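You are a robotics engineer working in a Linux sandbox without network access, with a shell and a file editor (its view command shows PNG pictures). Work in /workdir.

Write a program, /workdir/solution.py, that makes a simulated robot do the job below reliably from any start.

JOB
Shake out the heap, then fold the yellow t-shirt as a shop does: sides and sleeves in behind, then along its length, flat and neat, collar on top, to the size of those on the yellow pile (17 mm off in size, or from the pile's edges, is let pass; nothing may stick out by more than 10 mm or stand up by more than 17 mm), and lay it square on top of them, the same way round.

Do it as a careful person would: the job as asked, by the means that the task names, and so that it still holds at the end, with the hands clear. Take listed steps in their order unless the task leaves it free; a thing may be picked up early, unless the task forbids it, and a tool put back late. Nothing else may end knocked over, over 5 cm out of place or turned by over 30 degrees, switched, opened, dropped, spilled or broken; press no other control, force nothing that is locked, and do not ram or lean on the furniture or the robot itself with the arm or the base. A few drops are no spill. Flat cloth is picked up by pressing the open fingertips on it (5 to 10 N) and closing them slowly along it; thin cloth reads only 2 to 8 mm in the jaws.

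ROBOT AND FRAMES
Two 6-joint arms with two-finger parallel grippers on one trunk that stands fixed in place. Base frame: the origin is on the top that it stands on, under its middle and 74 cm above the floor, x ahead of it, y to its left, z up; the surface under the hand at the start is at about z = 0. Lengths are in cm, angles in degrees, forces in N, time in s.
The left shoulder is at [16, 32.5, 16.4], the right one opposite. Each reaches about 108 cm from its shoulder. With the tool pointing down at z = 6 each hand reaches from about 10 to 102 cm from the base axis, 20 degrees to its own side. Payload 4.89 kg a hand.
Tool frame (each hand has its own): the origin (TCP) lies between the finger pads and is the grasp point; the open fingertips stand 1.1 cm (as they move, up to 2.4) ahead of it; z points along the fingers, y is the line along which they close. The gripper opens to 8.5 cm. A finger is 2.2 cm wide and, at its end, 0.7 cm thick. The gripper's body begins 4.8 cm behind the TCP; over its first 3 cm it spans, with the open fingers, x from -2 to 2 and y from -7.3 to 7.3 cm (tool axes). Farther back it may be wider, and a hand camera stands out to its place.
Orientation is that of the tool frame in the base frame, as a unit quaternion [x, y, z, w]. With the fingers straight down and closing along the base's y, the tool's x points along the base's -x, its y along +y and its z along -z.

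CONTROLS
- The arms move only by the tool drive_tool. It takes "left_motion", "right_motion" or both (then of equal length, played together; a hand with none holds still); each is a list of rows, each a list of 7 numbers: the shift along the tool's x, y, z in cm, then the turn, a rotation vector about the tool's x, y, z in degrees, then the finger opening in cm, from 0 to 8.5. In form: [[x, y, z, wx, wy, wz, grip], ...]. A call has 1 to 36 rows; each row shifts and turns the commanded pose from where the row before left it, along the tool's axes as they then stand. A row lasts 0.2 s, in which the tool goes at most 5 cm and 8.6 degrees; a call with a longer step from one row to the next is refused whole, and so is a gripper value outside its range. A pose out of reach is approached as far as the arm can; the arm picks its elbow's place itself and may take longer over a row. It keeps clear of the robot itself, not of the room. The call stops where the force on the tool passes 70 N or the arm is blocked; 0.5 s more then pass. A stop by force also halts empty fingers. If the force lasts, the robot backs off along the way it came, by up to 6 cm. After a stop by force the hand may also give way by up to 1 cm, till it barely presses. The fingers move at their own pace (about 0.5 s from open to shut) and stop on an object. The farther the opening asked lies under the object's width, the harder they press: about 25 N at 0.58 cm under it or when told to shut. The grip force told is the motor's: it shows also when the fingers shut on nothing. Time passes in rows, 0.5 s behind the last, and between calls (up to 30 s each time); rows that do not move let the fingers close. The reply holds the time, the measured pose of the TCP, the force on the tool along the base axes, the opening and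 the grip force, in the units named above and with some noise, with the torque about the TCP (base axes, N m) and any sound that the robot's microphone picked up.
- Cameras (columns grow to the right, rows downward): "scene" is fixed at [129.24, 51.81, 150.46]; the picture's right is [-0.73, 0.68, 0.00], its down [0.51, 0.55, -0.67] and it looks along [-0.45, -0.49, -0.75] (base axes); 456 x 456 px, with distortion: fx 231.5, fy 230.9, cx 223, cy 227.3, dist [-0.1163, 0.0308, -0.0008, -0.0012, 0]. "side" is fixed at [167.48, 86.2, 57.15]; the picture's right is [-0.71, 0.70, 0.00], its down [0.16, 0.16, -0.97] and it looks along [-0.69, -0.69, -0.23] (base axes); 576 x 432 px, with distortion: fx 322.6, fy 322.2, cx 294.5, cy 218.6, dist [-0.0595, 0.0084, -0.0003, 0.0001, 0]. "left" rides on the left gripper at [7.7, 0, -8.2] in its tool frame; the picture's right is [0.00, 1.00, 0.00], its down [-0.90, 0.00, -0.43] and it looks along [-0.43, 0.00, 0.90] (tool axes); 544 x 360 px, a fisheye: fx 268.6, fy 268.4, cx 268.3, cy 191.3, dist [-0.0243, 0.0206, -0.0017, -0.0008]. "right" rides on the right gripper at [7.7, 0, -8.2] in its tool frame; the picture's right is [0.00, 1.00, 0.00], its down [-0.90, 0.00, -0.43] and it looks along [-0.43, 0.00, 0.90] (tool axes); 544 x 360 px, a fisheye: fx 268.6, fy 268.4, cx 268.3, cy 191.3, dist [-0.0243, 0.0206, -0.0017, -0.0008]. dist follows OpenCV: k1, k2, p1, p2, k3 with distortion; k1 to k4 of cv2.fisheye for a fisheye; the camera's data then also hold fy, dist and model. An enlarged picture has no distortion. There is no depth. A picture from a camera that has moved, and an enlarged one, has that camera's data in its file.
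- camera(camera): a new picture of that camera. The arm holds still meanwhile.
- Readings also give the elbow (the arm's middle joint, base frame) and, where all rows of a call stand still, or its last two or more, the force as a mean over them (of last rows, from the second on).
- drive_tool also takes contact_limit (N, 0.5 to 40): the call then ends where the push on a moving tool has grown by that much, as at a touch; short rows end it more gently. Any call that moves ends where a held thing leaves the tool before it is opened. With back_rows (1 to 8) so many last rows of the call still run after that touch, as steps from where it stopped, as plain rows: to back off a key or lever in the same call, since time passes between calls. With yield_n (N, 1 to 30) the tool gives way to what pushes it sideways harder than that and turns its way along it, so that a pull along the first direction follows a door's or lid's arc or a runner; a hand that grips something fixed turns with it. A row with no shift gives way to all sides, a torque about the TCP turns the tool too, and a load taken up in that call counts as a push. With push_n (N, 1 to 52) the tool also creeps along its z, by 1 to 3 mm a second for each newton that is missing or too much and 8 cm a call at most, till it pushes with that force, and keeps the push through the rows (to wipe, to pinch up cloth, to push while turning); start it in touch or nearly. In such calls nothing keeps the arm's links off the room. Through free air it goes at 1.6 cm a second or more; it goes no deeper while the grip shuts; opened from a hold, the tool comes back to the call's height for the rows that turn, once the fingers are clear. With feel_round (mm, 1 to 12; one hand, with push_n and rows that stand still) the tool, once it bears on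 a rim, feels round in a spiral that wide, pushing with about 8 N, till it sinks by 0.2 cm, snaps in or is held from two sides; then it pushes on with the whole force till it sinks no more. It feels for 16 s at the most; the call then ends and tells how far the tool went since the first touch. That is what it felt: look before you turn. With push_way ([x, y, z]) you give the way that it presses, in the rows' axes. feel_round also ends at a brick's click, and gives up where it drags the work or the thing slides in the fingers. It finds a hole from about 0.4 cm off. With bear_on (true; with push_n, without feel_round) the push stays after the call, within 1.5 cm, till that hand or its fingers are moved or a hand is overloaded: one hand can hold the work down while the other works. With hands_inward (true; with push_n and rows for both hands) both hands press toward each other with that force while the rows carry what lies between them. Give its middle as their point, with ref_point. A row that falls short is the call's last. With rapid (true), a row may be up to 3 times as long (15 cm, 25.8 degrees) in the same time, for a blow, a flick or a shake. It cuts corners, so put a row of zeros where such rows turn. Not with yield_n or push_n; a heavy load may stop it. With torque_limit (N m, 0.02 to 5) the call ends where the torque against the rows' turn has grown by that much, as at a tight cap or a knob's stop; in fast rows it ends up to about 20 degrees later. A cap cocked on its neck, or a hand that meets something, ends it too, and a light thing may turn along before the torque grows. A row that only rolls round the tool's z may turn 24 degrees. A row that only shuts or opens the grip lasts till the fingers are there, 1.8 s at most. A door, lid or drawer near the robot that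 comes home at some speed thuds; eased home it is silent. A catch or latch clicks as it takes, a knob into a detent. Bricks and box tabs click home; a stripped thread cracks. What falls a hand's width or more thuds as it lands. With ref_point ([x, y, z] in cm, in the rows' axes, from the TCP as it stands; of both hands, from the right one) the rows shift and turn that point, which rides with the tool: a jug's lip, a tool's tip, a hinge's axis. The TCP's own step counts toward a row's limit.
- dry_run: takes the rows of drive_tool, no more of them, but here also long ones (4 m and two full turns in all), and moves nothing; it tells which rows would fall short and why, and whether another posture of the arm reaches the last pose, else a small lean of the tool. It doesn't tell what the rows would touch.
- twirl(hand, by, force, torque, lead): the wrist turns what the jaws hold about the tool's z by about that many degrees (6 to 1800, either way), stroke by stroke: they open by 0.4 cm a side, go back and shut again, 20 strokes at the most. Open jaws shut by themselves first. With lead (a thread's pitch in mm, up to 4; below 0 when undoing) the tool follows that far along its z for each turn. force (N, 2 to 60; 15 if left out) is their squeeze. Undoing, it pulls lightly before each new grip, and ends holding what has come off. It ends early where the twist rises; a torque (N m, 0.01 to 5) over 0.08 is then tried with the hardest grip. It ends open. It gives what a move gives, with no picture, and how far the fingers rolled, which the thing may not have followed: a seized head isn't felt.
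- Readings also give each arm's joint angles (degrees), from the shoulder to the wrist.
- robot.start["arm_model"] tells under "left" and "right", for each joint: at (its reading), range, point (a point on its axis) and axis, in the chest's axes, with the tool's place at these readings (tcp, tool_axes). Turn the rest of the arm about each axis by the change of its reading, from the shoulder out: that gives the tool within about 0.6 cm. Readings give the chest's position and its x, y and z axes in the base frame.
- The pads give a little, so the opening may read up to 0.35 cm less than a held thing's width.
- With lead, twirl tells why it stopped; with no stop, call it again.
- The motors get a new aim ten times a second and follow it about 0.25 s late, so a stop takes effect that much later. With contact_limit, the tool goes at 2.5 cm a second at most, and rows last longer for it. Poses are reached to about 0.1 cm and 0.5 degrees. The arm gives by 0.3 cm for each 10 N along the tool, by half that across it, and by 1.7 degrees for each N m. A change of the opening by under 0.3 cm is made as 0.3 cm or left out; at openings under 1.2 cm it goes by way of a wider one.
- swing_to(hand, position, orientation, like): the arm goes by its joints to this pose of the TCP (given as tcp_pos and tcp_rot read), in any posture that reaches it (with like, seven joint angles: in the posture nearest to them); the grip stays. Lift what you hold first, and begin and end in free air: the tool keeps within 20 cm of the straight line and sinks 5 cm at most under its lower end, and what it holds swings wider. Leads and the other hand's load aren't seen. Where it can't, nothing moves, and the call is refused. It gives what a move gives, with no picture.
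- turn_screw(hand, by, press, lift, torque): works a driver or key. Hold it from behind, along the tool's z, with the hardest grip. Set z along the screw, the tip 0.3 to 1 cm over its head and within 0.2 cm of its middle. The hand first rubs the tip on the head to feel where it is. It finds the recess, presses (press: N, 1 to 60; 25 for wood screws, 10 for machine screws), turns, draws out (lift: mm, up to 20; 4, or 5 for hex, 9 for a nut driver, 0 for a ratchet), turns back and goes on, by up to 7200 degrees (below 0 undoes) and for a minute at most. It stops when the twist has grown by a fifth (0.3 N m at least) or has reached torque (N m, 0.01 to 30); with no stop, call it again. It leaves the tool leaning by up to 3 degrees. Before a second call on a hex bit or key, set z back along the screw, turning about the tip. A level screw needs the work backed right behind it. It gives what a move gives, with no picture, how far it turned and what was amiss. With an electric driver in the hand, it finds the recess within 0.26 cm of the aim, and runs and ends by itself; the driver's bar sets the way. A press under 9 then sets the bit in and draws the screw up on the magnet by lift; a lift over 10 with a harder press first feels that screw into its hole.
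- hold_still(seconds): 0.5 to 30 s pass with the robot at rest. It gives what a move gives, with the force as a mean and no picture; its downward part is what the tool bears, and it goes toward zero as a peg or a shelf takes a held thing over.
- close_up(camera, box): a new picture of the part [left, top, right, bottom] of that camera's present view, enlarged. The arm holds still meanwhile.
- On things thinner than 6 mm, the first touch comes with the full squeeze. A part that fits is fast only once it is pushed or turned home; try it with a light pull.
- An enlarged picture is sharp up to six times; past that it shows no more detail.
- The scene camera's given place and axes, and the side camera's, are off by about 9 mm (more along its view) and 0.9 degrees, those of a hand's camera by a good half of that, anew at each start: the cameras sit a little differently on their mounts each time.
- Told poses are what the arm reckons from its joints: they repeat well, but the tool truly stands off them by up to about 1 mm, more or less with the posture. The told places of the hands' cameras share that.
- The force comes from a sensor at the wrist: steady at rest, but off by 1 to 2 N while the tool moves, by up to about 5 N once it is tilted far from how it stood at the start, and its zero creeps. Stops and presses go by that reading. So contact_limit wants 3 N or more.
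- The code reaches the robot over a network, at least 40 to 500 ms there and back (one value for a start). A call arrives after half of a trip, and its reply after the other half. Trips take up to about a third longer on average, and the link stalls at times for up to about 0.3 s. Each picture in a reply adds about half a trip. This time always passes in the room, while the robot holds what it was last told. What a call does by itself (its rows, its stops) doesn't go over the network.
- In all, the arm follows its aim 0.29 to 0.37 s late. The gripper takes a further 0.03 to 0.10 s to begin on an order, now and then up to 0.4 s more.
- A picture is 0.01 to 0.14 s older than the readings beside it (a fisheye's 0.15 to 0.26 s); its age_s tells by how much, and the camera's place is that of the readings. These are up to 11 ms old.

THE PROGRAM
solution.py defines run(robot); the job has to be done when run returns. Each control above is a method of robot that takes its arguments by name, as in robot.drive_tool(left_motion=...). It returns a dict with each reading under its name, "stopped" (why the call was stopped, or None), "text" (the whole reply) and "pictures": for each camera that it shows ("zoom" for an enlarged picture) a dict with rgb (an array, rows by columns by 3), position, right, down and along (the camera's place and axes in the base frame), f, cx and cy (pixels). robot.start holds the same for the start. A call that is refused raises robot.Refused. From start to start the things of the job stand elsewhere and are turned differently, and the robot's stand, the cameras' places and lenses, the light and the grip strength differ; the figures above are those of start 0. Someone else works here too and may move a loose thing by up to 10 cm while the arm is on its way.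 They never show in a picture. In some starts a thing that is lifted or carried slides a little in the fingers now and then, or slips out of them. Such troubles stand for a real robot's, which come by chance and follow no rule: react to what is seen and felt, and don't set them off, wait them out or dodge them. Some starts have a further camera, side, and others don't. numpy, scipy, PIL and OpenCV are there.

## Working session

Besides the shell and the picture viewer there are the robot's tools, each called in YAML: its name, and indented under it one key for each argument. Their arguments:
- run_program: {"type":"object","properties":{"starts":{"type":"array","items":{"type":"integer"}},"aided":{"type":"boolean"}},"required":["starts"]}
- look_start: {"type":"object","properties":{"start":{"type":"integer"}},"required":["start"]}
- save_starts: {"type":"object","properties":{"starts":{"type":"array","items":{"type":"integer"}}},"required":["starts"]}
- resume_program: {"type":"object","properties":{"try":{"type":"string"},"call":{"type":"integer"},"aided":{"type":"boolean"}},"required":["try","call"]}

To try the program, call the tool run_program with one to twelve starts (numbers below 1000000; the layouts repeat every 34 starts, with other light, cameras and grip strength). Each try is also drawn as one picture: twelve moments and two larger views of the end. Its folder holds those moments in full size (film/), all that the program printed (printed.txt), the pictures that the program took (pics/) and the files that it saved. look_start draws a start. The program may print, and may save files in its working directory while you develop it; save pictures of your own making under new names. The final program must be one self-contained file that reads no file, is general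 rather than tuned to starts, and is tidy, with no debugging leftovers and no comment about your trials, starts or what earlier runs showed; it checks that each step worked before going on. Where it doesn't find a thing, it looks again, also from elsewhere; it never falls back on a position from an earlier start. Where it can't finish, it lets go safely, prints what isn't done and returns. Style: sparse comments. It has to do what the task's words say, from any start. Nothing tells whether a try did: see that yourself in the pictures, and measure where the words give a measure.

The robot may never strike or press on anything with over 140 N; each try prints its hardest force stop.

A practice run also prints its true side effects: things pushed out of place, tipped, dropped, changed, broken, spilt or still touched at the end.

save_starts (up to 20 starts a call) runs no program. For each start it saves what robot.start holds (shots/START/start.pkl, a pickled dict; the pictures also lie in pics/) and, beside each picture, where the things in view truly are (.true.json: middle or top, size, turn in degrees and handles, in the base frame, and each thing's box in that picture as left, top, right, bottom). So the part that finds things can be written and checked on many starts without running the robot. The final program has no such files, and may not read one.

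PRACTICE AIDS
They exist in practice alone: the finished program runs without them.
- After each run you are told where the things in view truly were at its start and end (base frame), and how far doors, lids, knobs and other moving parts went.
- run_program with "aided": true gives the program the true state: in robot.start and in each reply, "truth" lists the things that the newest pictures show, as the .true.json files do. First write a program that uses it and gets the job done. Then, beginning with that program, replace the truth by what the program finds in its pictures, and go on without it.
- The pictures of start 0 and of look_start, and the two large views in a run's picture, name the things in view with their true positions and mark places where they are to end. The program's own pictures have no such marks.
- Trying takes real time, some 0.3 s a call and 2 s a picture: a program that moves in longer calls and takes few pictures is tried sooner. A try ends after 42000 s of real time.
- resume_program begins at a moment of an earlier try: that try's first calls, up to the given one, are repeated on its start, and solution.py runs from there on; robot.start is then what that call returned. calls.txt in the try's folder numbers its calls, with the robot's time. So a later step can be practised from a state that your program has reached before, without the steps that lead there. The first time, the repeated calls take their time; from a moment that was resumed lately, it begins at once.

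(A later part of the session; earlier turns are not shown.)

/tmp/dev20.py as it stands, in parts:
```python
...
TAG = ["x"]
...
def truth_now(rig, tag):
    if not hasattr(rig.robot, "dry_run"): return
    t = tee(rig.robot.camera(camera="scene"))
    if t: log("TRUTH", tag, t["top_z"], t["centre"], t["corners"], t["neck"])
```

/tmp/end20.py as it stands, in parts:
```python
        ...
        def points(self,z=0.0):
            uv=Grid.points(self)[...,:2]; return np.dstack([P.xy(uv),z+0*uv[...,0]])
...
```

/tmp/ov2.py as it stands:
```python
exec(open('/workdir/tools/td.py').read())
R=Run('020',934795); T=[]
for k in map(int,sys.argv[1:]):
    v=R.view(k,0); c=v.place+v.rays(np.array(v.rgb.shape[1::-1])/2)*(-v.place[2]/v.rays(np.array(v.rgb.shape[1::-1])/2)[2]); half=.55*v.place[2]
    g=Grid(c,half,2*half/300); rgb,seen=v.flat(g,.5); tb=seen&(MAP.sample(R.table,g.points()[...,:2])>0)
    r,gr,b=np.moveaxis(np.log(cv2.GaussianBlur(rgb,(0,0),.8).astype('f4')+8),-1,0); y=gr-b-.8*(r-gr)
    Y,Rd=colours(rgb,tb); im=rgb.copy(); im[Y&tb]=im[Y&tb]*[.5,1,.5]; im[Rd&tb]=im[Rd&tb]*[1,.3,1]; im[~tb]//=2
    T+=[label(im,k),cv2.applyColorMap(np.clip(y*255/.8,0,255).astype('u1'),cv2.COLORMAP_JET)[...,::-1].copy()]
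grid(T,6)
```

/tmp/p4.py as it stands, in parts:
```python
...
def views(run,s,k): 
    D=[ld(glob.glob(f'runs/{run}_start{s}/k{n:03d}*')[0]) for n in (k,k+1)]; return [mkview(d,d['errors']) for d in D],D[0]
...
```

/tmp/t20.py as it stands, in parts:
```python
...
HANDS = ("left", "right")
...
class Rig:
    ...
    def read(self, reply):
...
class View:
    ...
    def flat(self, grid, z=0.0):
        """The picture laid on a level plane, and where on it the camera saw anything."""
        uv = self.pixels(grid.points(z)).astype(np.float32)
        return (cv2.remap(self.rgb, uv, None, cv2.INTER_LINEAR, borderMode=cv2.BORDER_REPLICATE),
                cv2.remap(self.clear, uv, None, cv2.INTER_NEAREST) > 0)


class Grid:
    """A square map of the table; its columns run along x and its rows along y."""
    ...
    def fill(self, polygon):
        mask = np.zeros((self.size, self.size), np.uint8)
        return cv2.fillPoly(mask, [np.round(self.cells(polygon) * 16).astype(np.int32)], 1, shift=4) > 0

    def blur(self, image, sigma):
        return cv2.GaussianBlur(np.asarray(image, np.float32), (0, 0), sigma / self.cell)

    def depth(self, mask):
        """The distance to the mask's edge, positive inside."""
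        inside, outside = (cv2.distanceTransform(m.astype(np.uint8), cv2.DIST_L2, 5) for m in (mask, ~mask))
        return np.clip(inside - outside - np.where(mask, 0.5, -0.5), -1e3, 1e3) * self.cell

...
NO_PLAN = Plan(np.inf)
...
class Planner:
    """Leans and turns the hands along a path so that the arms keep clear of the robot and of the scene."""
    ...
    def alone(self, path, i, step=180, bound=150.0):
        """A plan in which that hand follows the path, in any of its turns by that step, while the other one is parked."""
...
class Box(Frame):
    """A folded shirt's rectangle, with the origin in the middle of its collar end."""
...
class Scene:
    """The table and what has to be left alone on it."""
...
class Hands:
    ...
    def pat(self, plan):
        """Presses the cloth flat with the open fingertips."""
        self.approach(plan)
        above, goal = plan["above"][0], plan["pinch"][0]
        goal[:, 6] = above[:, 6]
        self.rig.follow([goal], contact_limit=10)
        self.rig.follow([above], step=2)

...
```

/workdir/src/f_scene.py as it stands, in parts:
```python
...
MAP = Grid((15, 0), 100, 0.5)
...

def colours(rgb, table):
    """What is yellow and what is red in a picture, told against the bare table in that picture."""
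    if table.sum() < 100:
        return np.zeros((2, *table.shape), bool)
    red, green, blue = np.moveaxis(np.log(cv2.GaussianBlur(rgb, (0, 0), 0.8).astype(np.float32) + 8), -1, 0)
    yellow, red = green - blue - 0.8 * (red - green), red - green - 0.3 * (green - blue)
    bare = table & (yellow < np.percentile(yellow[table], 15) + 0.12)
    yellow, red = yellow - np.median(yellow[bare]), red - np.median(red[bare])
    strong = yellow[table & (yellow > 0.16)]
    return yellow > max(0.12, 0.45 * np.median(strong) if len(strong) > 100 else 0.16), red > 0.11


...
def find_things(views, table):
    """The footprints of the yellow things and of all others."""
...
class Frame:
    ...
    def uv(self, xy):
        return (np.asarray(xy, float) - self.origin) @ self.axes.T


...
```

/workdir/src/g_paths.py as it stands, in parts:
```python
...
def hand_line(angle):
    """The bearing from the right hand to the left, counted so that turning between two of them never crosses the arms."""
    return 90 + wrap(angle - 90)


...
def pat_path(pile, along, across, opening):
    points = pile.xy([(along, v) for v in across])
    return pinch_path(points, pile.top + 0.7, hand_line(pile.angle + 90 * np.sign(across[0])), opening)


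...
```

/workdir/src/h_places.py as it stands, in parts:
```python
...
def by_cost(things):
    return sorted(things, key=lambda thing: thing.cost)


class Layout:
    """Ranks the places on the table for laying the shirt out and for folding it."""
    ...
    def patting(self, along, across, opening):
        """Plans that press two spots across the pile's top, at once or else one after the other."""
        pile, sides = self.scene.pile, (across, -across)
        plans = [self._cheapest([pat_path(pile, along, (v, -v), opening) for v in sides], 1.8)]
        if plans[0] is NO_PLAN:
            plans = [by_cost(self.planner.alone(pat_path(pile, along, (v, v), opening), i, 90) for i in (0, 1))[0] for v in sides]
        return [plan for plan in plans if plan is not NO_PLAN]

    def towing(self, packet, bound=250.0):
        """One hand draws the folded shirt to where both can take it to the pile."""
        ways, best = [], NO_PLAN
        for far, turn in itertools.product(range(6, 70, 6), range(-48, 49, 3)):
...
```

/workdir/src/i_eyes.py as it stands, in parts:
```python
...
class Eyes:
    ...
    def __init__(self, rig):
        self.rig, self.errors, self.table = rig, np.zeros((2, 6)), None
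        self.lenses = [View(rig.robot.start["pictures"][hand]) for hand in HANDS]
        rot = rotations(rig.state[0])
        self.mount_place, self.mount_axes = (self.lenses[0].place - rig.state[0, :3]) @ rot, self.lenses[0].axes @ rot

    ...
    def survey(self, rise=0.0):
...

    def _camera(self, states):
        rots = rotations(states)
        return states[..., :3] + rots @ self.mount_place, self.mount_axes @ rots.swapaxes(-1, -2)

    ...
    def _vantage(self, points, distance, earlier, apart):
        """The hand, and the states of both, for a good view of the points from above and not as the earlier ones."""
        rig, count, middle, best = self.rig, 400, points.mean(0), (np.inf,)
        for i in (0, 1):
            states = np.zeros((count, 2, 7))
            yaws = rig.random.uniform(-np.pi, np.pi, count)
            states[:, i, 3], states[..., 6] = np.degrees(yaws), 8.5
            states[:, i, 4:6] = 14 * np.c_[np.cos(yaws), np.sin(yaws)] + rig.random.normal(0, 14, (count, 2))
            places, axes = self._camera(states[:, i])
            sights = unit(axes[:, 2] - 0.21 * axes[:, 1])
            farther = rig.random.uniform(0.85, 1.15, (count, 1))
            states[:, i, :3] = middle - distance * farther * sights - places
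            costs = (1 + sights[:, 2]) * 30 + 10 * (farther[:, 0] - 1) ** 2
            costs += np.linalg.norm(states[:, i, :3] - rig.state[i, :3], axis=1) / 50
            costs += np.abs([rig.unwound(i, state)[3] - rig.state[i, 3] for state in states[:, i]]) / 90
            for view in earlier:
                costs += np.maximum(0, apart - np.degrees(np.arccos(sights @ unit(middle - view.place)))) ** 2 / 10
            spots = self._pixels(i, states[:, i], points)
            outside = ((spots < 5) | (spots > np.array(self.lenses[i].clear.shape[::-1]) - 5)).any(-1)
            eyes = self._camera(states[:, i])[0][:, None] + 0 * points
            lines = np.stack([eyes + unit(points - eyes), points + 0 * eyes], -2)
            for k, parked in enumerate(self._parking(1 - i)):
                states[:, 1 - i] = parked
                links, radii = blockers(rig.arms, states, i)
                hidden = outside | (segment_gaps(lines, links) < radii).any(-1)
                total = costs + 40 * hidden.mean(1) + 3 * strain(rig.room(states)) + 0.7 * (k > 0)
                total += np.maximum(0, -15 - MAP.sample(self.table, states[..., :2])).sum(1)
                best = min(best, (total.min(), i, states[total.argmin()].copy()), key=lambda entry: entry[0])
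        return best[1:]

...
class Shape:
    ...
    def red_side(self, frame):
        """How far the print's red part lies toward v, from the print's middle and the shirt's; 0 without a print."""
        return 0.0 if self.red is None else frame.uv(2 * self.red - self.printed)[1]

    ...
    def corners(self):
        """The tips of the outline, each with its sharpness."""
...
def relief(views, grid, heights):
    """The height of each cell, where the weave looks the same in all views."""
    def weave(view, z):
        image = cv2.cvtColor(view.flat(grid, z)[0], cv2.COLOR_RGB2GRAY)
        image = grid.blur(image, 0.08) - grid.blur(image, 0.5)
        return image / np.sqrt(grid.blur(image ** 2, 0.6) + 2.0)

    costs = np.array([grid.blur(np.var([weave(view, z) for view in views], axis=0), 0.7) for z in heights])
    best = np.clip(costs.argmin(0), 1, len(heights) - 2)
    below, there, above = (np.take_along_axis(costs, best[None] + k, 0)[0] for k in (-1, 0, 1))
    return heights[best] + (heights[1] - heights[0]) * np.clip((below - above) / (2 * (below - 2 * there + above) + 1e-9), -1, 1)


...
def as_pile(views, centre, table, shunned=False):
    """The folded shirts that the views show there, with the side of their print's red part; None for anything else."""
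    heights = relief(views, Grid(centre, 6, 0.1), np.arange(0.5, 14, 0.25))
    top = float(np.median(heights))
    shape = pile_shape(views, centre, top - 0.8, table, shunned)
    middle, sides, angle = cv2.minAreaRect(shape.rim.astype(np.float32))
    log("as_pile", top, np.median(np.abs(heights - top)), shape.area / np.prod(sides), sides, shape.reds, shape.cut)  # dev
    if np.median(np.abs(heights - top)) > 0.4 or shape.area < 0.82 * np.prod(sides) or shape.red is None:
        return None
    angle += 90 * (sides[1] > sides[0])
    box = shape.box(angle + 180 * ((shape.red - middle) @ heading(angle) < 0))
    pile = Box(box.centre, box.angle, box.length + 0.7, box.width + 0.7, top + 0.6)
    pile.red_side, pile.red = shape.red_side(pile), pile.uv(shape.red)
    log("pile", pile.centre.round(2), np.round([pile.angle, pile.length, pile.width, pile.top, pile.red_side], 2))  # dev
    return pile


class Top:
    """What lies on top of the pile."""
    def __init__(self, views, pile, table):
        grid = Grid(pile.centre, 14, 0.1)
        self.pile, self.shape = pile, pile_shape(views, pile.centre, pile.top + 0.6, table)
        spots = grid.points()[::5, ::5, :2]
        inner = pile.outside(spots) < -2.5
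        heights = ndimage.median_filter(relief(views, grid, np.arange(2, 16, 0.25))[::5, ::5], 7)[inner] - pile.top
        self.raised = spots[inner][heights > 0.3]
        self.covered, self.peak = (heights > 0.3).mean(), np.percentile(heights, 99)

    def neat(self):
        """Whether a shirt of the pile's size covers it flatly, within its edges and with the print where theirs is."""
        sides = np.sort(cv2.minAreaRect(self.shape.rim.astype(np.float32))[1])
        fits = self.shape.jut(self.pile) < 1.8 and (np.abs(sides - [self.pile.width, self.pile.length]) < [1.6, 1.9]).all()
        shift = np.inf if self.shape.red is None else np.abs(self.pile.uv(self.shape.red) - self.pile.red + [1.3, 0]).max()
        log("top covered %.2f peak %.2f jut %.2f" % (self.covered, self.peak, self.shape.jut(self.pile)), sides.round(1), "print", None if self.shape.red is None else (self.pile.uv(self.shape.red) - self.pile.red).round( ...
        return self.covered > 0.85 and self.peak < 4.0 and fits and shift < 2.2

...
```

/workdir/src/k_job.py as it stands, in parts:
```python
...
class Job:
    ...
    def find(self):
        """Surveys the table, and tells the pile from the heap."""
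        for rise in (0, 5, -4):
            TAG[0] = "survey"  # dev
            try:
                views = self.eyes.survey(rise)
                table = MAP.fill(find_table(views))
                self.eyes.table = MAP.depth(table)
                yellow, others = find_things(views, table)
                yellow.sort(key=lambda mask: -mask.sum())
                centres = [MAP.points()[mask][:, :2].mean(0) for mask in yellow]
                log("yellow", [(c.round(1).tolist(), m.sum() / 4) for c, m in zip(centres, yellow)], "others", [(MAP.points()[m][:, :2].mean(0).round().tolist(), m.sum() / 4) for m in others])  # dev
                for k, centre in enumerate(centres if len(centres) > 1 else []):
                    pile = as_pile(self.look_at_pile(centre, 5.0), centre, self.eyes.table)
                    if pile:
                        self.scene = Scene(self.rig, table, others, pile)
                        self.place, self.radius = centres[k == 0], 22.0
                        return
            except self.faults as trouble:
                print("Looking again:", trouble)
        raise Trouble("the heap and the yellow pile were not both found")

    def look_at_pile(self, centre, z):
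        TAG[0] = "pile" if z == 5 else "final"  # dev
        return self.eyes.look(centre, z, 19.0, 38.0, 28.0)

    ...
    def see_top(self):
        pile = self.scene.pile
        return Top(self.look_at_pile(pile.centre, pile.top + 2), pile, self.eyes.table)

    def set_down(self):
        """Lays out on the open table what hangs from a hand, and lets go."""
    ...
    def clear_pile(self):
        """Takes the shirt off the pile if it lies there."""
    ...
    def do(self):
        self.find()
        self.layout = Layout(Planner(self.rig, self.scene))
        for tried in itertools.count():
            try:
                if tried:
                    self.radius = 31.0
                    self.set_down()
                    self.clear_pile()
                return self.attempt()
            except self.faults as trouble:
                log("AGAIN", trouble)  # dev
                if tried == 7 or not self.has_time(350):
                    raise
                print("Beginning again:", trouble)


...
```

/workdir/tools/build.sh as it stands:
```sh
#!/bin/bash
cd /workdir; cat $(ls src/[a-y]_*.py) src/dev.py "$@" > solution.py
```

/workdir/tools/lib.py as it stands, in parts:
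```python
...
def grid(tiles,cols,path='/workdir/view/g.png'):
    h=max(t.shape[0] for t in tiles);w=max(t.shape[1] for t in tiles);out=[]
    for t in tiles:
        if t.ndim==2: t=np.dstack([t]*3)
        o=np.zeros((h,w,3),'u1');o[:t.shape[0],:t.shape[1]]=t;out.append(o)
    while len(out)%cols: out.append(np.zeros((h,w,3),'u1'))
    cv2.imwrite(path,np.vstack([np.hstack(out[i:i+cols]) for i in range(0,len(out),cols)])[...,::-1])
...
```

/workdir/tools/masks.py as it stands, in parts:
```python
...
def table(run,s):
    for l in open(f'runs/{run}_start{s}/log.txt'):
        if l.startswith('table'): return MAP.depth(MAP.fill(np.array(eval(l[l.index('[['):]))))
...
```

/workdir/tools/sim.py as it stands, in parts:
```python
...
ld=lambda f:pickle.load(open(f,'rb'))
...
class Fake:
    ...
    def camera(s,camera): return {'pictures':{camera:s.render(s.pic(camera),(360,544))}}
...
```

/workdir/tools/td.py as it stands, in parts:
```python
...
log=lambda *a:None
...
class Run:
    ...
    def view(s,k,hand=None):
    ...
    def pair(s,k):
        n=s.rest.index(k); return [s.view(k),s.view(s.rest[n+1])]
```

```bash
cd /workdir; python - <<'E'
def sub(f, a, b):
    s = open(f).read(); assert s.count(a) == 1, (f, a, s.count(a)); open(f, 'w').write(s.replace(a, b))
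sub('src/f_scene.py', '''def colours(rgb, table):''', '''def glare(rgb, table):
    """From 0 to 1, how badly the table is burnt out to white in a picture."""
    return min(1.0, 10 * (table & (rgb.min(-1) > 248)).sum() / max(table.sum(), 1))


def colours(rgb, table):''')
sub('src/f_scene.py', '''    strong = yellow[table & (yellow > 0.16)]
    return yellow > max(0.12, 0.45 * np.median(strong) if len(strong) > 100 else 0.16), red > 0.11''',
'''    floor = 0.12 * (1 + glare(rgb, table))
    strong = yellow[table & (yellow > floor + 0.04)]
    return yellow > max(floor, 0.45 * np.median(strong) if len(strong) > 100 else floor + 0.04), red > 0.11''')

sub('src/i_eyes.py', '''        self.rig, self.errors, self.table = rig, np.zeros((2, 6)), None
''', '''        self.rig, self.errors, self.table, self.glare = rig, np.zeros((2, 6)), None, np.zeros(2)
''')
sub('src/i_eyes.py', '''    def _camera(self, states):''', '''    def note_table(self, views, table):
        """Keeps where the table is, and how much it dazzles each camera in the views of a survey."""
        self.table = MAP.depth(table)
        self.glare = np.reshape([glare(rgb, seen & table) for rgb, seen in (view.flat(MAP) for view in views)], (-1, 2)).mean(0)
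        log("glare", self.glare)  # dev

    def _camera(self, states):''')
sub('src/i_eyes.py', '''10 * (farther[:, 0] - 1) ** 2
''', '''10 * (farther[:, 0] - 1) ** 2 + 8 * self.glare[i]
''')
sub('src/i_eyes.py', '''    """The height of each cell, where the weave looks the same in all views."""''',
'''    """The height of each cell, where the weave looks the same in all views, and the doubt about it."""''')
sub('src/i_eyes.py', '''    return heights[best] + (heights[1] - heights[0]) * np.clip((below - above) / (2 * (below - 2 * there + above) + 1e-9), -1, 1)
''', '''    between = np.clip((below - above) / (2 * (below - 2 * there + above) + 1e-9), -1, 1)
    return heights[best] + (heights[1] - heights[0]) * between, (there + 1e-3) / (np.median(costs, axis=0) + 1e-3)
''')
sub('src/i_eyes.py', '''    heights = relief(views, Grid(centre, 6, 0.1), np.arange(0.5, 14, 0.25))
''', '''    heights = relief(views, Grid(centre, 6, 0.1), np.arange(0.5, 14, 0.25))[0]
''')
sub('src/i_eyes.py', '''    pile.red_side, pile.red = shape.red_side(pile), pile.uv(shape.red)
''', '''    pile.red_side, pile.printed = shape.red_side(pile), pile.uv(shape.printed)
''')
sub('src/i_eyes.py', '''        heights = ndimage.median_filter(relief(views, grid, np.arange(2, 16, 0.25))[::5, ::5], 7)[inner] - pile.top
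        self.raised = spots[inner][heights > 0.3]
        self.covered, self.peak = (heights > 0.3).mean(), np.percentile(heights, 99)
''', '''        heights, doubt = (layer[::5, ::5] for layer in relief(views, grid, np.arange(2, 16, 0.25)))
        heights = ndimage.median_filter(heights, 7) - pile.top
        sure = inner & (doubt <= np.percentile(doubt[inner], 85))
        self.raised, self.covered = spots[inner & (heights > 0.3)], (heights[inner] > 0.3).mean()
        self.peak, self.summit = np.percentile(heights[sure], 99), spots[sure][grid.blur(heights, 0.15)[sure].argmax()]
''')
sub('src/i_eyes.py', '''        shift = np.inf if self.shape.red is None else np.abs(self.pile.uv(self.shape.red) - self.pile.red + [1.3, 0]).max()
''', '''        shift = np.inf if self.shape.red is None else np.abs(self.pile.uv(self.shape.printed) - self.pile.printed + [1.3, 0]).max()
''')
sub('src/i_eyes.py', '''(self.pile.uv(self.shape.red) - self.pile.red).round(2), self.shape.reds)  # dev''', '''(self.pile.uv(self.shape.printed) - self.pile.printed).round(2), "summit", self.pile.uv(self.summit).round(1))  # dev''')

sub('src/h_places.py', '''        if plans[0] is NO_PLAN:
            plans = [by_cost(self.planner.alone(pat_path(pile, along, (v, v), opening), i, 90) for i in (0, 1))[0] for v in sides]
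        return [plan for plan in plans if plan is not NO_PLAN]
''', '''        if plans[0] is NO_PLAN:
            plans = [self.single_pat(along, v, opening) for v in sides]
        return [plan for plan in plans if plan is not NO_PLAN]

    def single_pat(self, along, across, opening):
        return by_cost(self.planner.alone(pat_path(self.scene.pile, along, (across, across), opening), i, 90) for i in (0, 1))[0]
''')
sub('src/g_paths.py', '''hand_line(pile.angle + 90 * np.sign(across[0]))''', '''hand_line(pile.angle + math.copysign(90, across[0]))''')

sub('src/k_job.py', '''                self.eyes.table = MAP.depth(table)
''', '''                self.eyes.note_table(views, table)
''')
sub('src/k_job.py', '''    def look_at_pile(self, centre, z):''', '''    def find_shirt(self):
        """Surveys the table for the shirt, wherever it has come to lie."""
        TAG[0] = "survey"  # dev
        yellow = find_things(self.eyes.survey(), self.scene.table)[0]
        pieces = MAP.pieces(np.any(yellow, axis=0) & ~MAP.fill(self.scene.pile.corners(4)), 60)
        self.place, self.radius = MAP.points()[pieces[0]][:, :2].mean(0) if pieces else self.place, 31.0
        log("find shirt", self.place.round(1), [p.sum() / 4 for p in pieces])  # dev

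    def look_at_pile(self, centre, z):''')
sub('src/k_job.py', '''                    self.radius = 31.0
                    self.set_down()
                    self.clear_pile()
''', '''                    self.set_down()
                    self.clear_pile()
                    self.find_shirt()
''')
E
export OMP_NUM_THREADS=2; python /tmp/ov2.py 2>&1 | tail -2; ls runs/020_start934795/pics | awk -F_ '{print $1$2}' | tr '\n' ' '; cat runs/020_start934795/printed.txt
```

```text
  File "<string>", line 8, in grid
ValueError: max() iterable argument is empty
000left.json 000left.png 000right.json 000right.png 000scene.json 000scene.png 000side.json 000side.png 003left.json 003left.png 004right.json 004right.png 008left.json 008left.png 009right.json 009right.png 013left.json 013left.png 014right.json 014right.png 018left.json 018left.png 019right.json 019right.png 023zoom.json 023zoom.png 027zoom.json 027zoom.png 031zoom.json 031zoom.png 035zoom.json 035zoom.png 046zoom.json 046zoom.png 049zoom.json 049zoom.png 067zoom.json 067zoom.png 071zoom.json 071zoom.png 074zoom.json 074zoom.png 078zoom.json 078zoom.png 092zoom.json 092zoom.png 095zoom.json 095zoom.png 108zoom.json 108zoom.png 111zoom.json 111zoom.png 127zoom.json 127zoom.png 130zoom.json 130zoom.png 133zoom.json 133zoom.png 137zoom.json 137zoom.png 153zoom.json 153zoom.png 156zoom.json 156zoom.png 160zoom.json 160zoom.png 163zoom.json 163zoom.png 175zoom.json 175zoom.png 178zoom.json 178zoom.png 191zoom.json 191zoom.png 194zoom.json 194zoom.png 203zoom.json 203zoom.png 206zoom.json 206zoom.png 216zoom.json 216zoom.png 219zoom.json 219zoom.png 229zoom.json 229zoom.png 232zoom.json 232zoom.png 242zoom.json 242zoom.png 245zoom.json 245zoom.png 256zoom.json 256zoom.png 259zoom.json 259zoom.png 263zoom.json 263zoom.png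 266zoom.json 266zoom.png 285zoom.json 285zoom.png 288zoom.json 288zoom.png 292zoom.json 292zoom.png 296zoom.json 296zoom.png 305zoom.json 305zoom.png 308zoom.json 308zoom.png 312zoom.json 312zoom.png 315zoom.json 315zoom.png 328zoom.json 328zoom.png 331zoom.json 331zoom.png 334zoom.json 334zoom.png 337zoom.json 337zoom.png 340zoom.json 340zoom.png 343zoom.json 343zoom.png 357zoom.json 357zoom.png 360zoom.json 360zoom.png 363zoom.json 363zoom.png 367zoom.json 367zoom.png 379zoom.json 379zoom.png 383zoom.json 383zoom.png 386zoom.json 386zoom.png 389zoom.json 389zoom.png 401zoom.json 401zoom.png 404zoom.json 404zoom.png 413zoom.json 413zoom.png 416zoom.json 416zoom.png 426zoom.json 426zoom.png 429zoom.json 429zoom.png 439zoom.json 439zoom.png 442zoom.json 442zoom.png 452zoom.json 452zoom.png 455zoom.json 455zoom.png 465zoom.json 465zoom.png 468zoom.json 468zoom.png 471zoom.json 471zoom.png 475zoom.json 475zoom.png 493zoom.json 493zoom.png 496zoom.json 496zoom.png 501zoom.json 501zoom.png 504zoom.json 504zoom.png 513zoom.json 513zoom.png 516zoom.json 516zoom.png 519zoom.json 519zoom.png 522zoom.json 522zoom.png 525zoom.json 525zoom.png 529zoom.json 529zoom.png 538zoom.json 538zoom.png 541zoom.json 541zoom.png 544zoom.json 544zoom.png 547zoom.json 547zoom.png 556zoom.json 556zoom.png 559zoom.json 559zoom.png 562zoom.json 562zoom.png 565zoom.json 565zoom.png 573zoom.json 573zoom.png 576zoom.json 576zoom.png 580zoom.json 580zoom.png 583zoom.json 583zoom.png 586right.json 586right.png 589right.json 589right.png Beginning again: the shirt does not lie neatly on the pile
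Beginning again: the shirt slipped out of a hand
Beginning again: the shirt does not lie neatly on the pile
Stopped: the shirt is not to be seen. Not done: shaking the shirt out, folding it, laying it neatly on the pile.
```

```bash
cd /workdir; sed -i 's/spots\[sure\]\[grid.blur(heights, 0.15)\[sure\].argmax()\]/spots[sure][ndimage.uniform_filter(heights, 5)[sure].argmax()]/' src/i_eyes.py
export OMP_NUM_THREADS=2; python /tmp/ov2.py 31 46 92 127 191 229 328 519 525 538 556 573 
```

```text
(no output)
```

View /workdir/view/g.png

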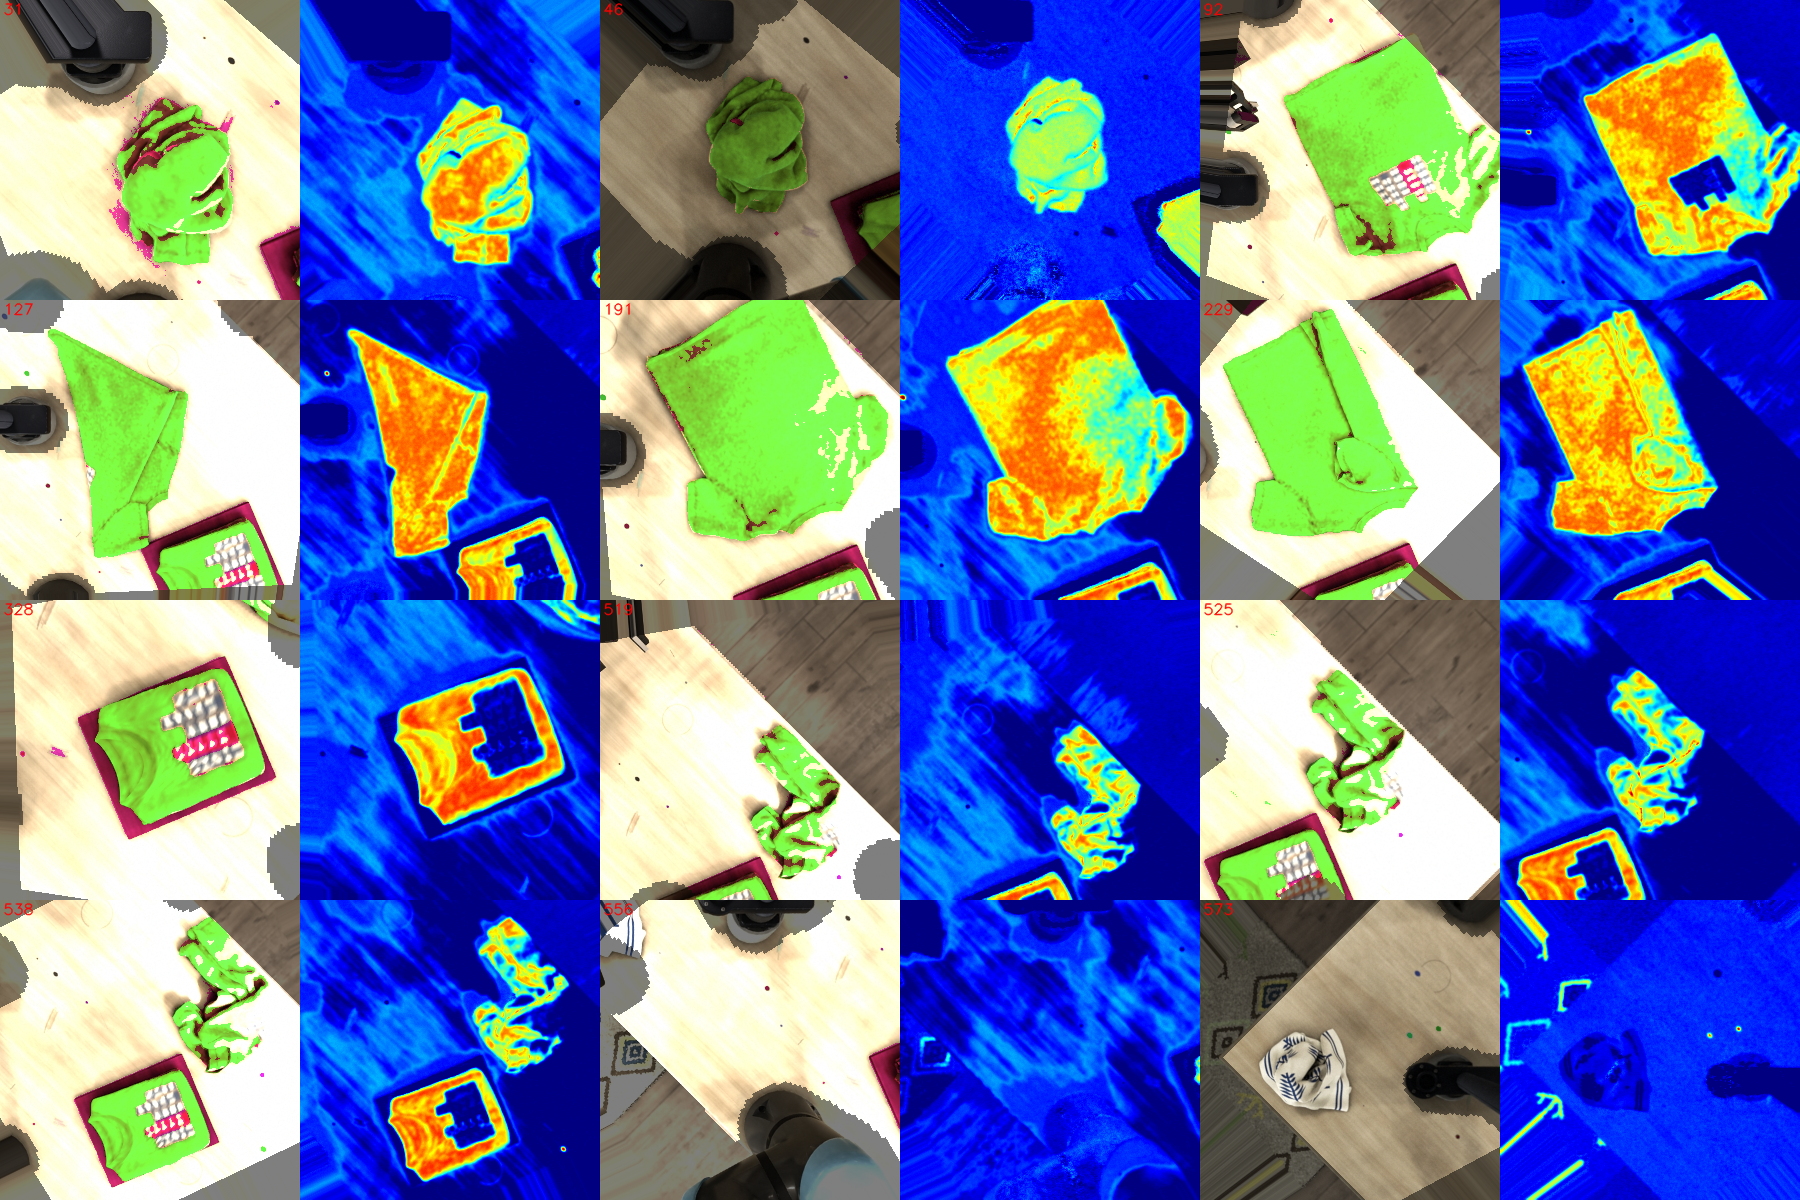

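```bash
cd /workdir; sed -i 's/+ 8 \* self.glare\[i\]/+ 10 * self.glare[i]/' src/i_eyes.py
cat > /tmp/r1.py <<'E'
exec(open('/workdir/tools/td.py').read())
TR={211683:(39.1,31.7,68),579619:(42.7,-46.8,-71),932414:(10.7,-19.4,-106),86035:(28.1,-13.4,-52),700125:(34.5,43,42),323555:(34,-49.7,-85),662078:(43.6,34.8,36),952065:(34.5,43,42),567385:(41.7,33.2,13),549492:(41.3,35.6,62),26398:(35.7,-50.1,-66),934795:(39.1,31.7,68)}
jobs=[(s,None,None) for s in TR if s!=934795]+[(934795,263,285),(934795,471,493),(934795,263,292),(934795,471,501),(934795,263,305),(934795,471,513)]
for s,kp,kf in jobs:
    log=lambda *a:None
    R=Run('020',s); c=np.array(TR[s][:2]); kp=kp or (R.rest[-4] if s!=86035 else 380); kf=kf or R.rest[-2]
    g=np.reshape([glare(rgb, seen & R.tmask) for rgb, seen in (view.flat(MAP) for view in R.survey)], (-1, 2)).mean(0)
    pile=as_pile(R.pair(kp),c,R.table)
    log=lambda *a:print(s,kf,'glare',g,'top %.2f'%pile.top,*a,end=' ')
    print(Top(R.pair(kf),pile,R.table).neat(),flush=True)
E
export OMP_NUM_THREADS=2; python /tmp/r1.py
```

```text
211683 219 glare [0. 0.] top 5.07 top covered 1.00 peak 2.83 jut 0.44 [19.5 23.4] print [-1.82 -0.18] summit [7.7 3.9] True
579619 170 glare [0. 0.] top 5.21 top covered 1.00 peak 3.05 jut 1.10 [19.1 24.2] print [-1.31 -0.36] summit [10.1  1. ] True
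932414 442 glare [0. 0.] top 5.08 top covered 0.99 peak 3.03 jut 0.89 [19.8 23.5] print [-1.65 -0.47] summit [ 9.9 -4. ] True
86035 415 glare [0. 0.] top 5.04 top covered 1.00 peak 3.67 jut 0.88 [18.5 23.6] print [-1.56 -0.03] summit [10.9  1. ] True
700125 176 glare [0.05 0.  ] top 5.02 top covered 1.00 peak 2.78 jut 1.01 [19.4 23.9] print [-1.31 -0.8 ] summit [12.7 -1.4] True
323555 174 glare [0. 0.] top 4.82 top covered 1.00 peak 3.15 jut 0.86 [19.4 23.9] print [-1.57  0.41] summit [20.   6.7] True
662078 160 glare [0. 0.] top 4.92 top covered 1.00 peak 2.91 jut 0.84 [19.8 24.4] print [-0.73 -0.54] summit [10.2  0.2] True
952065 178 glare [0.18 0.03] top 4.88 top covered 1.00 peak 3.33 jut 0.57 [18.5 23.6] print [-1.1  0.3] summit [10.3  1.7] True
567385 196 glare [0. 0.] top 4.92 top covered 1.00 peak 3.72 jut 1.05 [20.1 23. ] print [-0.07 -0.27] summit [10.1  0.8] True
549492 167 glare [0. 0.] top 4.83 top covered 1.00 peak 3.40 jut 1.48 [19.6 24.3] print [-1.68  0.02] summit [9.6 1.3] True
26398 192 glare [0. 0.] top 4.90 top covered 1.00 peak 3.08 jut 0.85 [19.5 23.3] print [-0.75  0.56] summit [19.6  2.3] True
934795 285 glare [1. 0.] top 5.01 top covered 1.00 peak 3.37 jut 0.72 [19.1 23. ] print [-2.49  0.15] summit [20.3 -3.5] True
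934795 493 glare [1. 0.] top 4.99 top covered 1.00 peak 7.62 jut 1.45 [19.5 23. ] print [-2.15 -0.55] summit [5.6 5.2] False
934795 292 glare [1. 0.] top 5.01 top covered 1.00 peak 3.25 jut 0.91 [19.4 23.2] print [-2.43 -0.36] summit [ 2.7 -6.6] True
934795 501 glare [1. 0.] top 4.99 top covered 1.00 peak 2.88 jut 1.54 [19.3 22.8] print [-2.13 -0.86] summit [20.2  0.8] True
934795 305 glare [1. 0.] top 5.01 top covered 0.00 peak -0.33 jut -0.67 [17.1 21. ] print [-0.21  0.32] summit [20.3  6.1] False
934795 513 glare [1. 0.] top 4.99 top covered 0.00 peak -0.05 jut -0.38 [17.1 20.8] print [ 0.02 -0.08] summit [20.1  6.6] False
```

```bash
cd /workdir; python - <<'E'
def sub(f, a, b):
    s = open(f).read(); assert s.count(a) == 1, (f, a, s.count(a)); open(f, 'w').write(s.replace(a, b))
sub('src/i_eyes.py', '''    """The height of each cell, where the weave looks the same in all views, and the doubt about it."""''', '''    """The height of each cell, where the weave looks the same in all views."""''')
sub('src/i_eyes.py', '''    between = np.clip((below - above) / (2 * (below - 2 * there + above) + 1e-9), -1, 1)
    return heights[best] + (heights[1] - heights[0]) * between, (there + 1e-3) / (np.median(costs, axis=0) + 1e-3)
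''', '''    return heights[best] + (heights[1] - heights[0]) * np.clip((below - above) / (2 * (below - 2 * there + above) + 1e-9), -1, 1)
''')
sub('src/i_eyes.py', '''np.arange(0.5, 14, 0.25))[0]
''', '''np.arange(0.5, 14, 0.25))
''')
sub('src/i_eyes.py', '''        heights, doubt = (layer[::5, ::5] for layer in relief(views, grid, np.arange(2, 16, 0.25)))
        heights = ndimage.median_filter(heights, 7) - pile.top
        sure = inner & (doubt <= np.percentile(doubt[inner], 85))
        self.raised, self.covered = spots[inner & (heights > 0.3)], (heights[inner] > 0.3).mean()
        self.peak, self.summit = np.percentile(heights[sure], 99), spots[sure][ndimage.uniform_filter(heights, 5)[sure].argmax()]
''', '''        heights = ndimage.median_filter(relief(views, grid, np.arange(2, 16, 0.25))[::5, ::5], 7) - pile.top
        self.raised, self.covered = spots[inner & (heights > 0.3)], (heights[inner] > 0.3).mean()
        self.peak, self.summit = np.percentile(heights[inner], 99), spots[inner][ndimage.uniform_filter(heights, 5)[inner].argmax()]
''')
E
cat > /tmp/mk_pat.py <<'E'
exec(open('/workdir/tools/td.py').read())
out={}
for s,c,kp in ((567385,(41.7,33.2),None),(86035,(28.1,-13.4),380)):
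    R=Run('020',s); pile=as_pile(R.pair(kp or R.rest[-4]),np.array(c),R.table)
    out[s]=dict(errors=R.errors.tolist(),corners=R.corners.tolist(),pile=[pile.centre.tolist(),float(pile.angle),float(pile.length),float(pile.width),float(pile.top)],printed=pile.printed.tolist(),red_side=float(pile.red_side))
st=ld('/workdir/shots/2/start.pkl')
MODEL={'arm_model':json.loads(json.dumps(st['arm_model'],default=lambda a:np.asarray(a).tolist())),'chest position':list(map(float,st['chest position']))}
open('/workdir/exp/patdata.py','w').write('\nMODEL=%r\nDATA=%r\n'%(MODEL,out))
print(out, MODEL['chest position'])
E
export OMP_NUM_THREADS=2; python /tmp/mk_pat.py
cat > exp/pat1.py <<'E'
def resume_job(robot, s):
    for k, v in MODEL.items(): robot.start.setdefault(k, v)
    robot.start["pictures"] = {h: robot.camera(camera=h)["pictures"][h] for h in HANDS}
    job, d = Job(robot), DATA[s]
    table = MAP.fill(np.array(d["corners"]))
    job.eyes.errors, job.eyes.table = np.array(d["errors"]), MAP.depth(table)
    pile = Box(np.array(d["pile"][0]), *d["pile"][1:]); pile.printed, pile.red_side = np.array(d["printed"]), d["red_side"]
    job.scene = Scene(job.rig, table, [], pile)
    job.layout = Layout(Planner(job.rig, job.scene))
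    return job
def run(robot):
    job = resume_job(robot, 567385); pile = job.scene.pile
    truth_now(job.rig, "begin")
    top = job.see_top(); log(top.neat())
    for opening in (3.0, 1.5, 4.5):
        plan = job.layout.single_pat(*pile.uv(top.summit), opening)
        log("pat", pile.uv(top.summit).round(1), opening, plan.cost, plan.used, plan["pinch"].round(1).tolist())
        job.hands.pat(plan)
        truth_now(job.rig, "after pat")
        top = job.see_top(); log(top.neat())
        truth_now(job.rig, "after look")
    job.find_shirt()
    truth_now(job.rig, "end")
    print(open("log.txt").read())
E
cat tools/sim.py | head -60; cat /tmp/allfake.sh
```

```text
{567385: {'errors': [[0.6930946067467381, -0.18111815325124297, 0.10054339032303061, 0.11936676143064044, 0.20844339410125798, -0.6164543971519366], [0.26493304339948354, -0.1661243023657653, -0.12032927589762633, -0.2854099433040715, 0.07258213311848324, -0.27651570141468157]], 'corners': [[5.303300858899101, -60.45762979144981], [90.50966799187809, 24.748737341529157], [33.941125496954285, 81.31727983645297], [-51.2652416360247, -3.8890872965260086]], 'pile': [[41.97019457685501, 32.97493407702268], 283.5688308829356, 22.90775570732252, 18.64673212110785, 4.919049790501594], 'printed': [15.491369817382669, -0.5459924109573239], 'red_side': 3.390766450560497}, 86035: {'errors': [[-0.384255996427961, 0.24188193929926424, -0.8806603134665256, -0.18719678031723708, -0.07105810680349275, 0.2400388089086259], [0.38057093269435166, 0.28442958859053874, 1.2372540947974247, 0.4836170211124601, -0.13924751091209578, -0.07231714566542374]], 'corners': [[10.253048327204933, -61.87184335382291], [66.82159082212874, -5.303300858899113], [-18.031222920256955, 79.5495128834866], [-74.59976541518076, 22.9809703885628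]], 'pile': [[27.903958488842008, -13.390189128767549], 218.60140570448792, 22.785079188113777, 18.88013610814374, 5.039375828951597], 'printed': [15.751202847895609, -0.6799102016151849], 'red_side': 3.343061540207231}} [-0.0, 0.0, 16.39]
"""kinematic fake with a crude renderer"""
import pickle,sys,os,json,glob,time,traceback
G={}; exec(compile(open(os.environ.get("SOL","/workdir/solution.py")).read(),'/workdir/solution.py','exec'),G); globals().update({k:v for k,v in G.items() if not k.startswith('__')})
G['keep']=lambda n,o:pickle.dump(o,open('/tmp/noway_%d.pkl'%(time.time()%1e6),'wb')) if n=='noway' else None
VERB=os.environ.get('V','1')
G['log']=lambda *a:print(*a) if VERB!='0' else None
G['say']=(lambda *a:None) if VERB!='2' else G['say']
ld=lambda f:pickle.load(open(f,'rb'))
TB=ld('/tmp/TB.pkl');TH=ld('/tmp/TH.pkl')
rng=np.random.default_rng(1)
NO=cv2.GaussianBlur(rng.normal(0,1,(1024,1024)).astype('f4'),(0,0),1.5); NO/=NO.std()
BIG=cv2.GaussianBlur(rng.normal(0,1,(1024,1024)).astype('f4'),(0,0),9); BIG/=BIG.std()
def tex(T,xy,cell=0.12): return cv2.remap(T,((xy/cell)%1023).astype('f4'),None,cv2.INTER_LINEAR)
HANDSET={28:dict(centre=[4.5,-20,4],yaw=-90),32:dict(centre=[10.5,-21,4],yaw=-108)}
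def truth(s):
    T={'pile':HANDSET[s]} if s in HANDSET else {}
    for f in glob.glob(f'/workdir/shots/{s}/pics/*.true.json'):
        for t in json.load(open(f))['things']:
            if t['name']=='yellow t-shirt': T['shirt']=t
            if t['name']=='folded yellow t-shirt' and t['centre'][2]>3: T['pile']=t
    return T
SURVEYS=[0,1,2,9,12,15,17,18,20,27,28,32]
UG=Grid((20,0),40,0.1)
class Fake:
    Refused=RuntimeError
    def __init__(s,i):
        s.start=ld(f'/workdir/shots/{i}/start.pkl'); s.cur=dict(s.start); T=truth(i); s.arms={h:Arm(s.start,h) for h in HANDS}
        c=np.array(T['shirt']['centre'][:2]); k=min(SURVEYS,key=lambda k:dist(truth(k)['shirt']['centre'][:2],c))
        s.table=MAP.fill(TB[k]); s.others=np.any([s.table&False]+list(TH[k][1]),0)
        s.pile=Frame(np.array(T['pile']['centre'][:2]),T['pile']['yaw']+270)
        oc=np.array(T['shirt']['own_corners'])[2:,:2]; m=oc.mean(0); s.frame=Frame(m,bearing(oc[0]-oc[1])); d=dist(*oc)/2+1
        s.poly=np.array([(d,0),(4,7),(-4,7),(-d,0),(-4,-7),(4,-7)]); s.kind='heap'; s.face=(-1)**i; s.print=None
        s.P={h:np.array(s.start[h+'_tcp_pos'],float) for h in HANDS}; s.R={h:Rotation.from_quat(s.start[h+'_tcp_rot']).as_matrix() for h in HANDS}
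        s.g={h:8.5 for h in HANDS}; s.held={h:False for h in HANDS}; s.trail=[]; s.awake=0; s.minroom=99; s.slips=int(os.environ.get('SLIP',0)); s.bad=int(os.environ.get('BAD',0)); s.off=0
    def ground(s,h): return (7 if s.kind=='done' else 4.5)*(abs(s.pile.uv(s.P[h][:2]+2.4*s.R[h][:2,2]))<[11,9]).all()*(s.kind=='done' and not any(s.held.values()))
    def tips(s): return np.array([s.P[h]+2.4*s.R[h][:,2] for h in HANDS])
    def drive_tool(s,**kw):
        s.cur=dict(s.cur,stopped=None,text=''); n=max(len(kw.get(h+'_motion',[])) for h in HANDS); assert 0<n<=36
        for k in range(n):
            was=any(s.held.values())
            if was: s.who=[i for i,h in enumerate(HANDS) if s.held[h]]
            if all(s.held.values()) and s.tips()[0,2]>40 and s.slips:
                s.slips-=1; s.held['right']=False; s.lost=True; print('   FAKE slip'); s.cur['stopped']='the thing left the tool'; break
            for h in HANDS:
                if h+'_motion' not in kw: continue
                r=kw[h+'_motion'][k]; m=3 if kw.get('rapid') else 1
                assert np.linalg.norm(r[:3])<=5*m and np.linalg.norm(r[3:6])<=8.6*m and 0<=r[6]<=8.5,r
                s.P[h]=s.P[h]+s.R[h]@np.array(r[:3]); s.R[h]=s.R[h]@Rotation.from_rotvec(r[3:6],degrees=True).as_matrix()
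                if r[6]==0 and s.g[h]>0: s.held[h]=s.tips()[HANDS.index(h),2]<2+s.ground(h); s.pinched=s.tips()[:,:2]; s.trail=[]
                if r[6]>0: s.held[h]=False
                s.g[h]=r[6]
            sol=[s.arms[h].solve(s.P[h],s.R[h]) for h in HANDS]; s.minroom=min(s.minroom,sol[0][2],sol[1][2],arms_gap(sol[0][1],sol[1][1]))
            if was: s.trail.append(s.tips()[:,:2]); s.awake+=.2
            if was and not any(s.held.values()): s.released()
            if kw.get('contact_limit')==4:
                span={'heap':43,'line':43,'rect':29.5,'flat':29.5}.get(s.kind,30); t=s.tips(); over=dist(*t)-span
                if over>0:
                    for h,sg in zip(HANDS,(-1,1)): s.P[h]=s.P[h]+sg*over/2*unit(t[0]-t[1])
                    s.cur['stopped']='touch'; break
        for h in HANDS:
#!/bin/bash
# usage: allfake.sh SOL starts...
export OMP_NUM_THREADS=1 SOL=$1; shift; cd /workdir; mkdir -p /tmp/fake
printf "%s\n" "$@" | xargs -P 2 -I{} sh -c 'timeout 2400 python tools/sim.py {} > /tmp/fake/{}.txt 2>&1'
```

```bash
cd /workdir; sed -i '/job.find_shirt()/d; /truth_now(job.rig, "end")/d' exp/pat1.py; tools/build.sh exp/patdata.py exp/pat1.py; python -m py_compile solution.py && cat > /tmp/p0.py <<'E'
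exec(open('/workdir/solution.py').read())
import pickle
log=print
class R:
    start=pickle.load(open('/workdir/shots/2/start.pkl','rb'))
    def camera(s,camera): return s.start
job=resume_job(R(),567385); pile=job.scene.pile
for uv in ((10.1,.8),(10,0),(20,6.7),(2.7,-6.6),(20.3,-3.5)):
    p=job.layout.single_pat(*uv,3.0); print(uv,p.cost,p.used,p['pinch'].round(1).tolist())
E
export OMP_NUM_THREADS=2; cd /tmp && time python /tmp/p0.py | tail -5
```

```text
Traceback (most recent call last):
  File "/tmp/p0.py", line 7, in <module>
    job=resume_job(R(),567385); pile=job.scene.pile
  File "<string>", line 2180, in resume_job
  File "<string>", line 1778, in __init__
AttributeError: 'R' object has no attribute 'Refused'

real	0m0.457s
user	0m0.600s
sys	0m0.048s
```

```bash
cd /tmp; sed -i 's/^class R:/class R:\n    Refused=RuntimeError/' p0.py; export OMP_NUM_THREADS=2; time python /tmp/p0.py | tail -5
```

```text
(10.1, 0.8) 0.3077777777777778 [ True False] [[[42.4, 34.5, 8.1, 13.6, 9.7, 2.3, 0.0], [42.0, -42.0, 30.4, 0.0, 0.0, 0.0, 8.5]]]
(10, 0) 0.3077777777777778 [ True False] [[[41.6, 34.4, 8.1, 13.6, 9.7, 2.3, 0.0], [42.0, -42.0, 30.4, 0.0, 0.0, 0.0, 8.5]]]
(20, 6.7) 0.007777777777777783 [False  True] [[[42.0, 42.0, 30.4, 0.0, 0.0, 0.0, 8.5], [50.5, 26.2, 8.1, 13.6, -9.7, -2.3, 0.0]]]
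(2.7, -6.6) 0.27238865115502425 [ True False] [[[33.5, 39.9, 8.0, 13.6, 0.0, 0.0, 0.0], [42.0, -42.0, 30.4, 0.0, 0.0, 0.0, 8.5]]]
(20.3, -3.5) 0.007777777777777768 [False  True] [[[42.0, 42.0, 30.4, 0.0, 0.0, 0.0, 8.5], [40.6, 23.6, 8.1, 193.6, 9.7, 2.3, 0.0]]]
real	0m58.613s
user	0m57.718s
sys	0m0.844s
```

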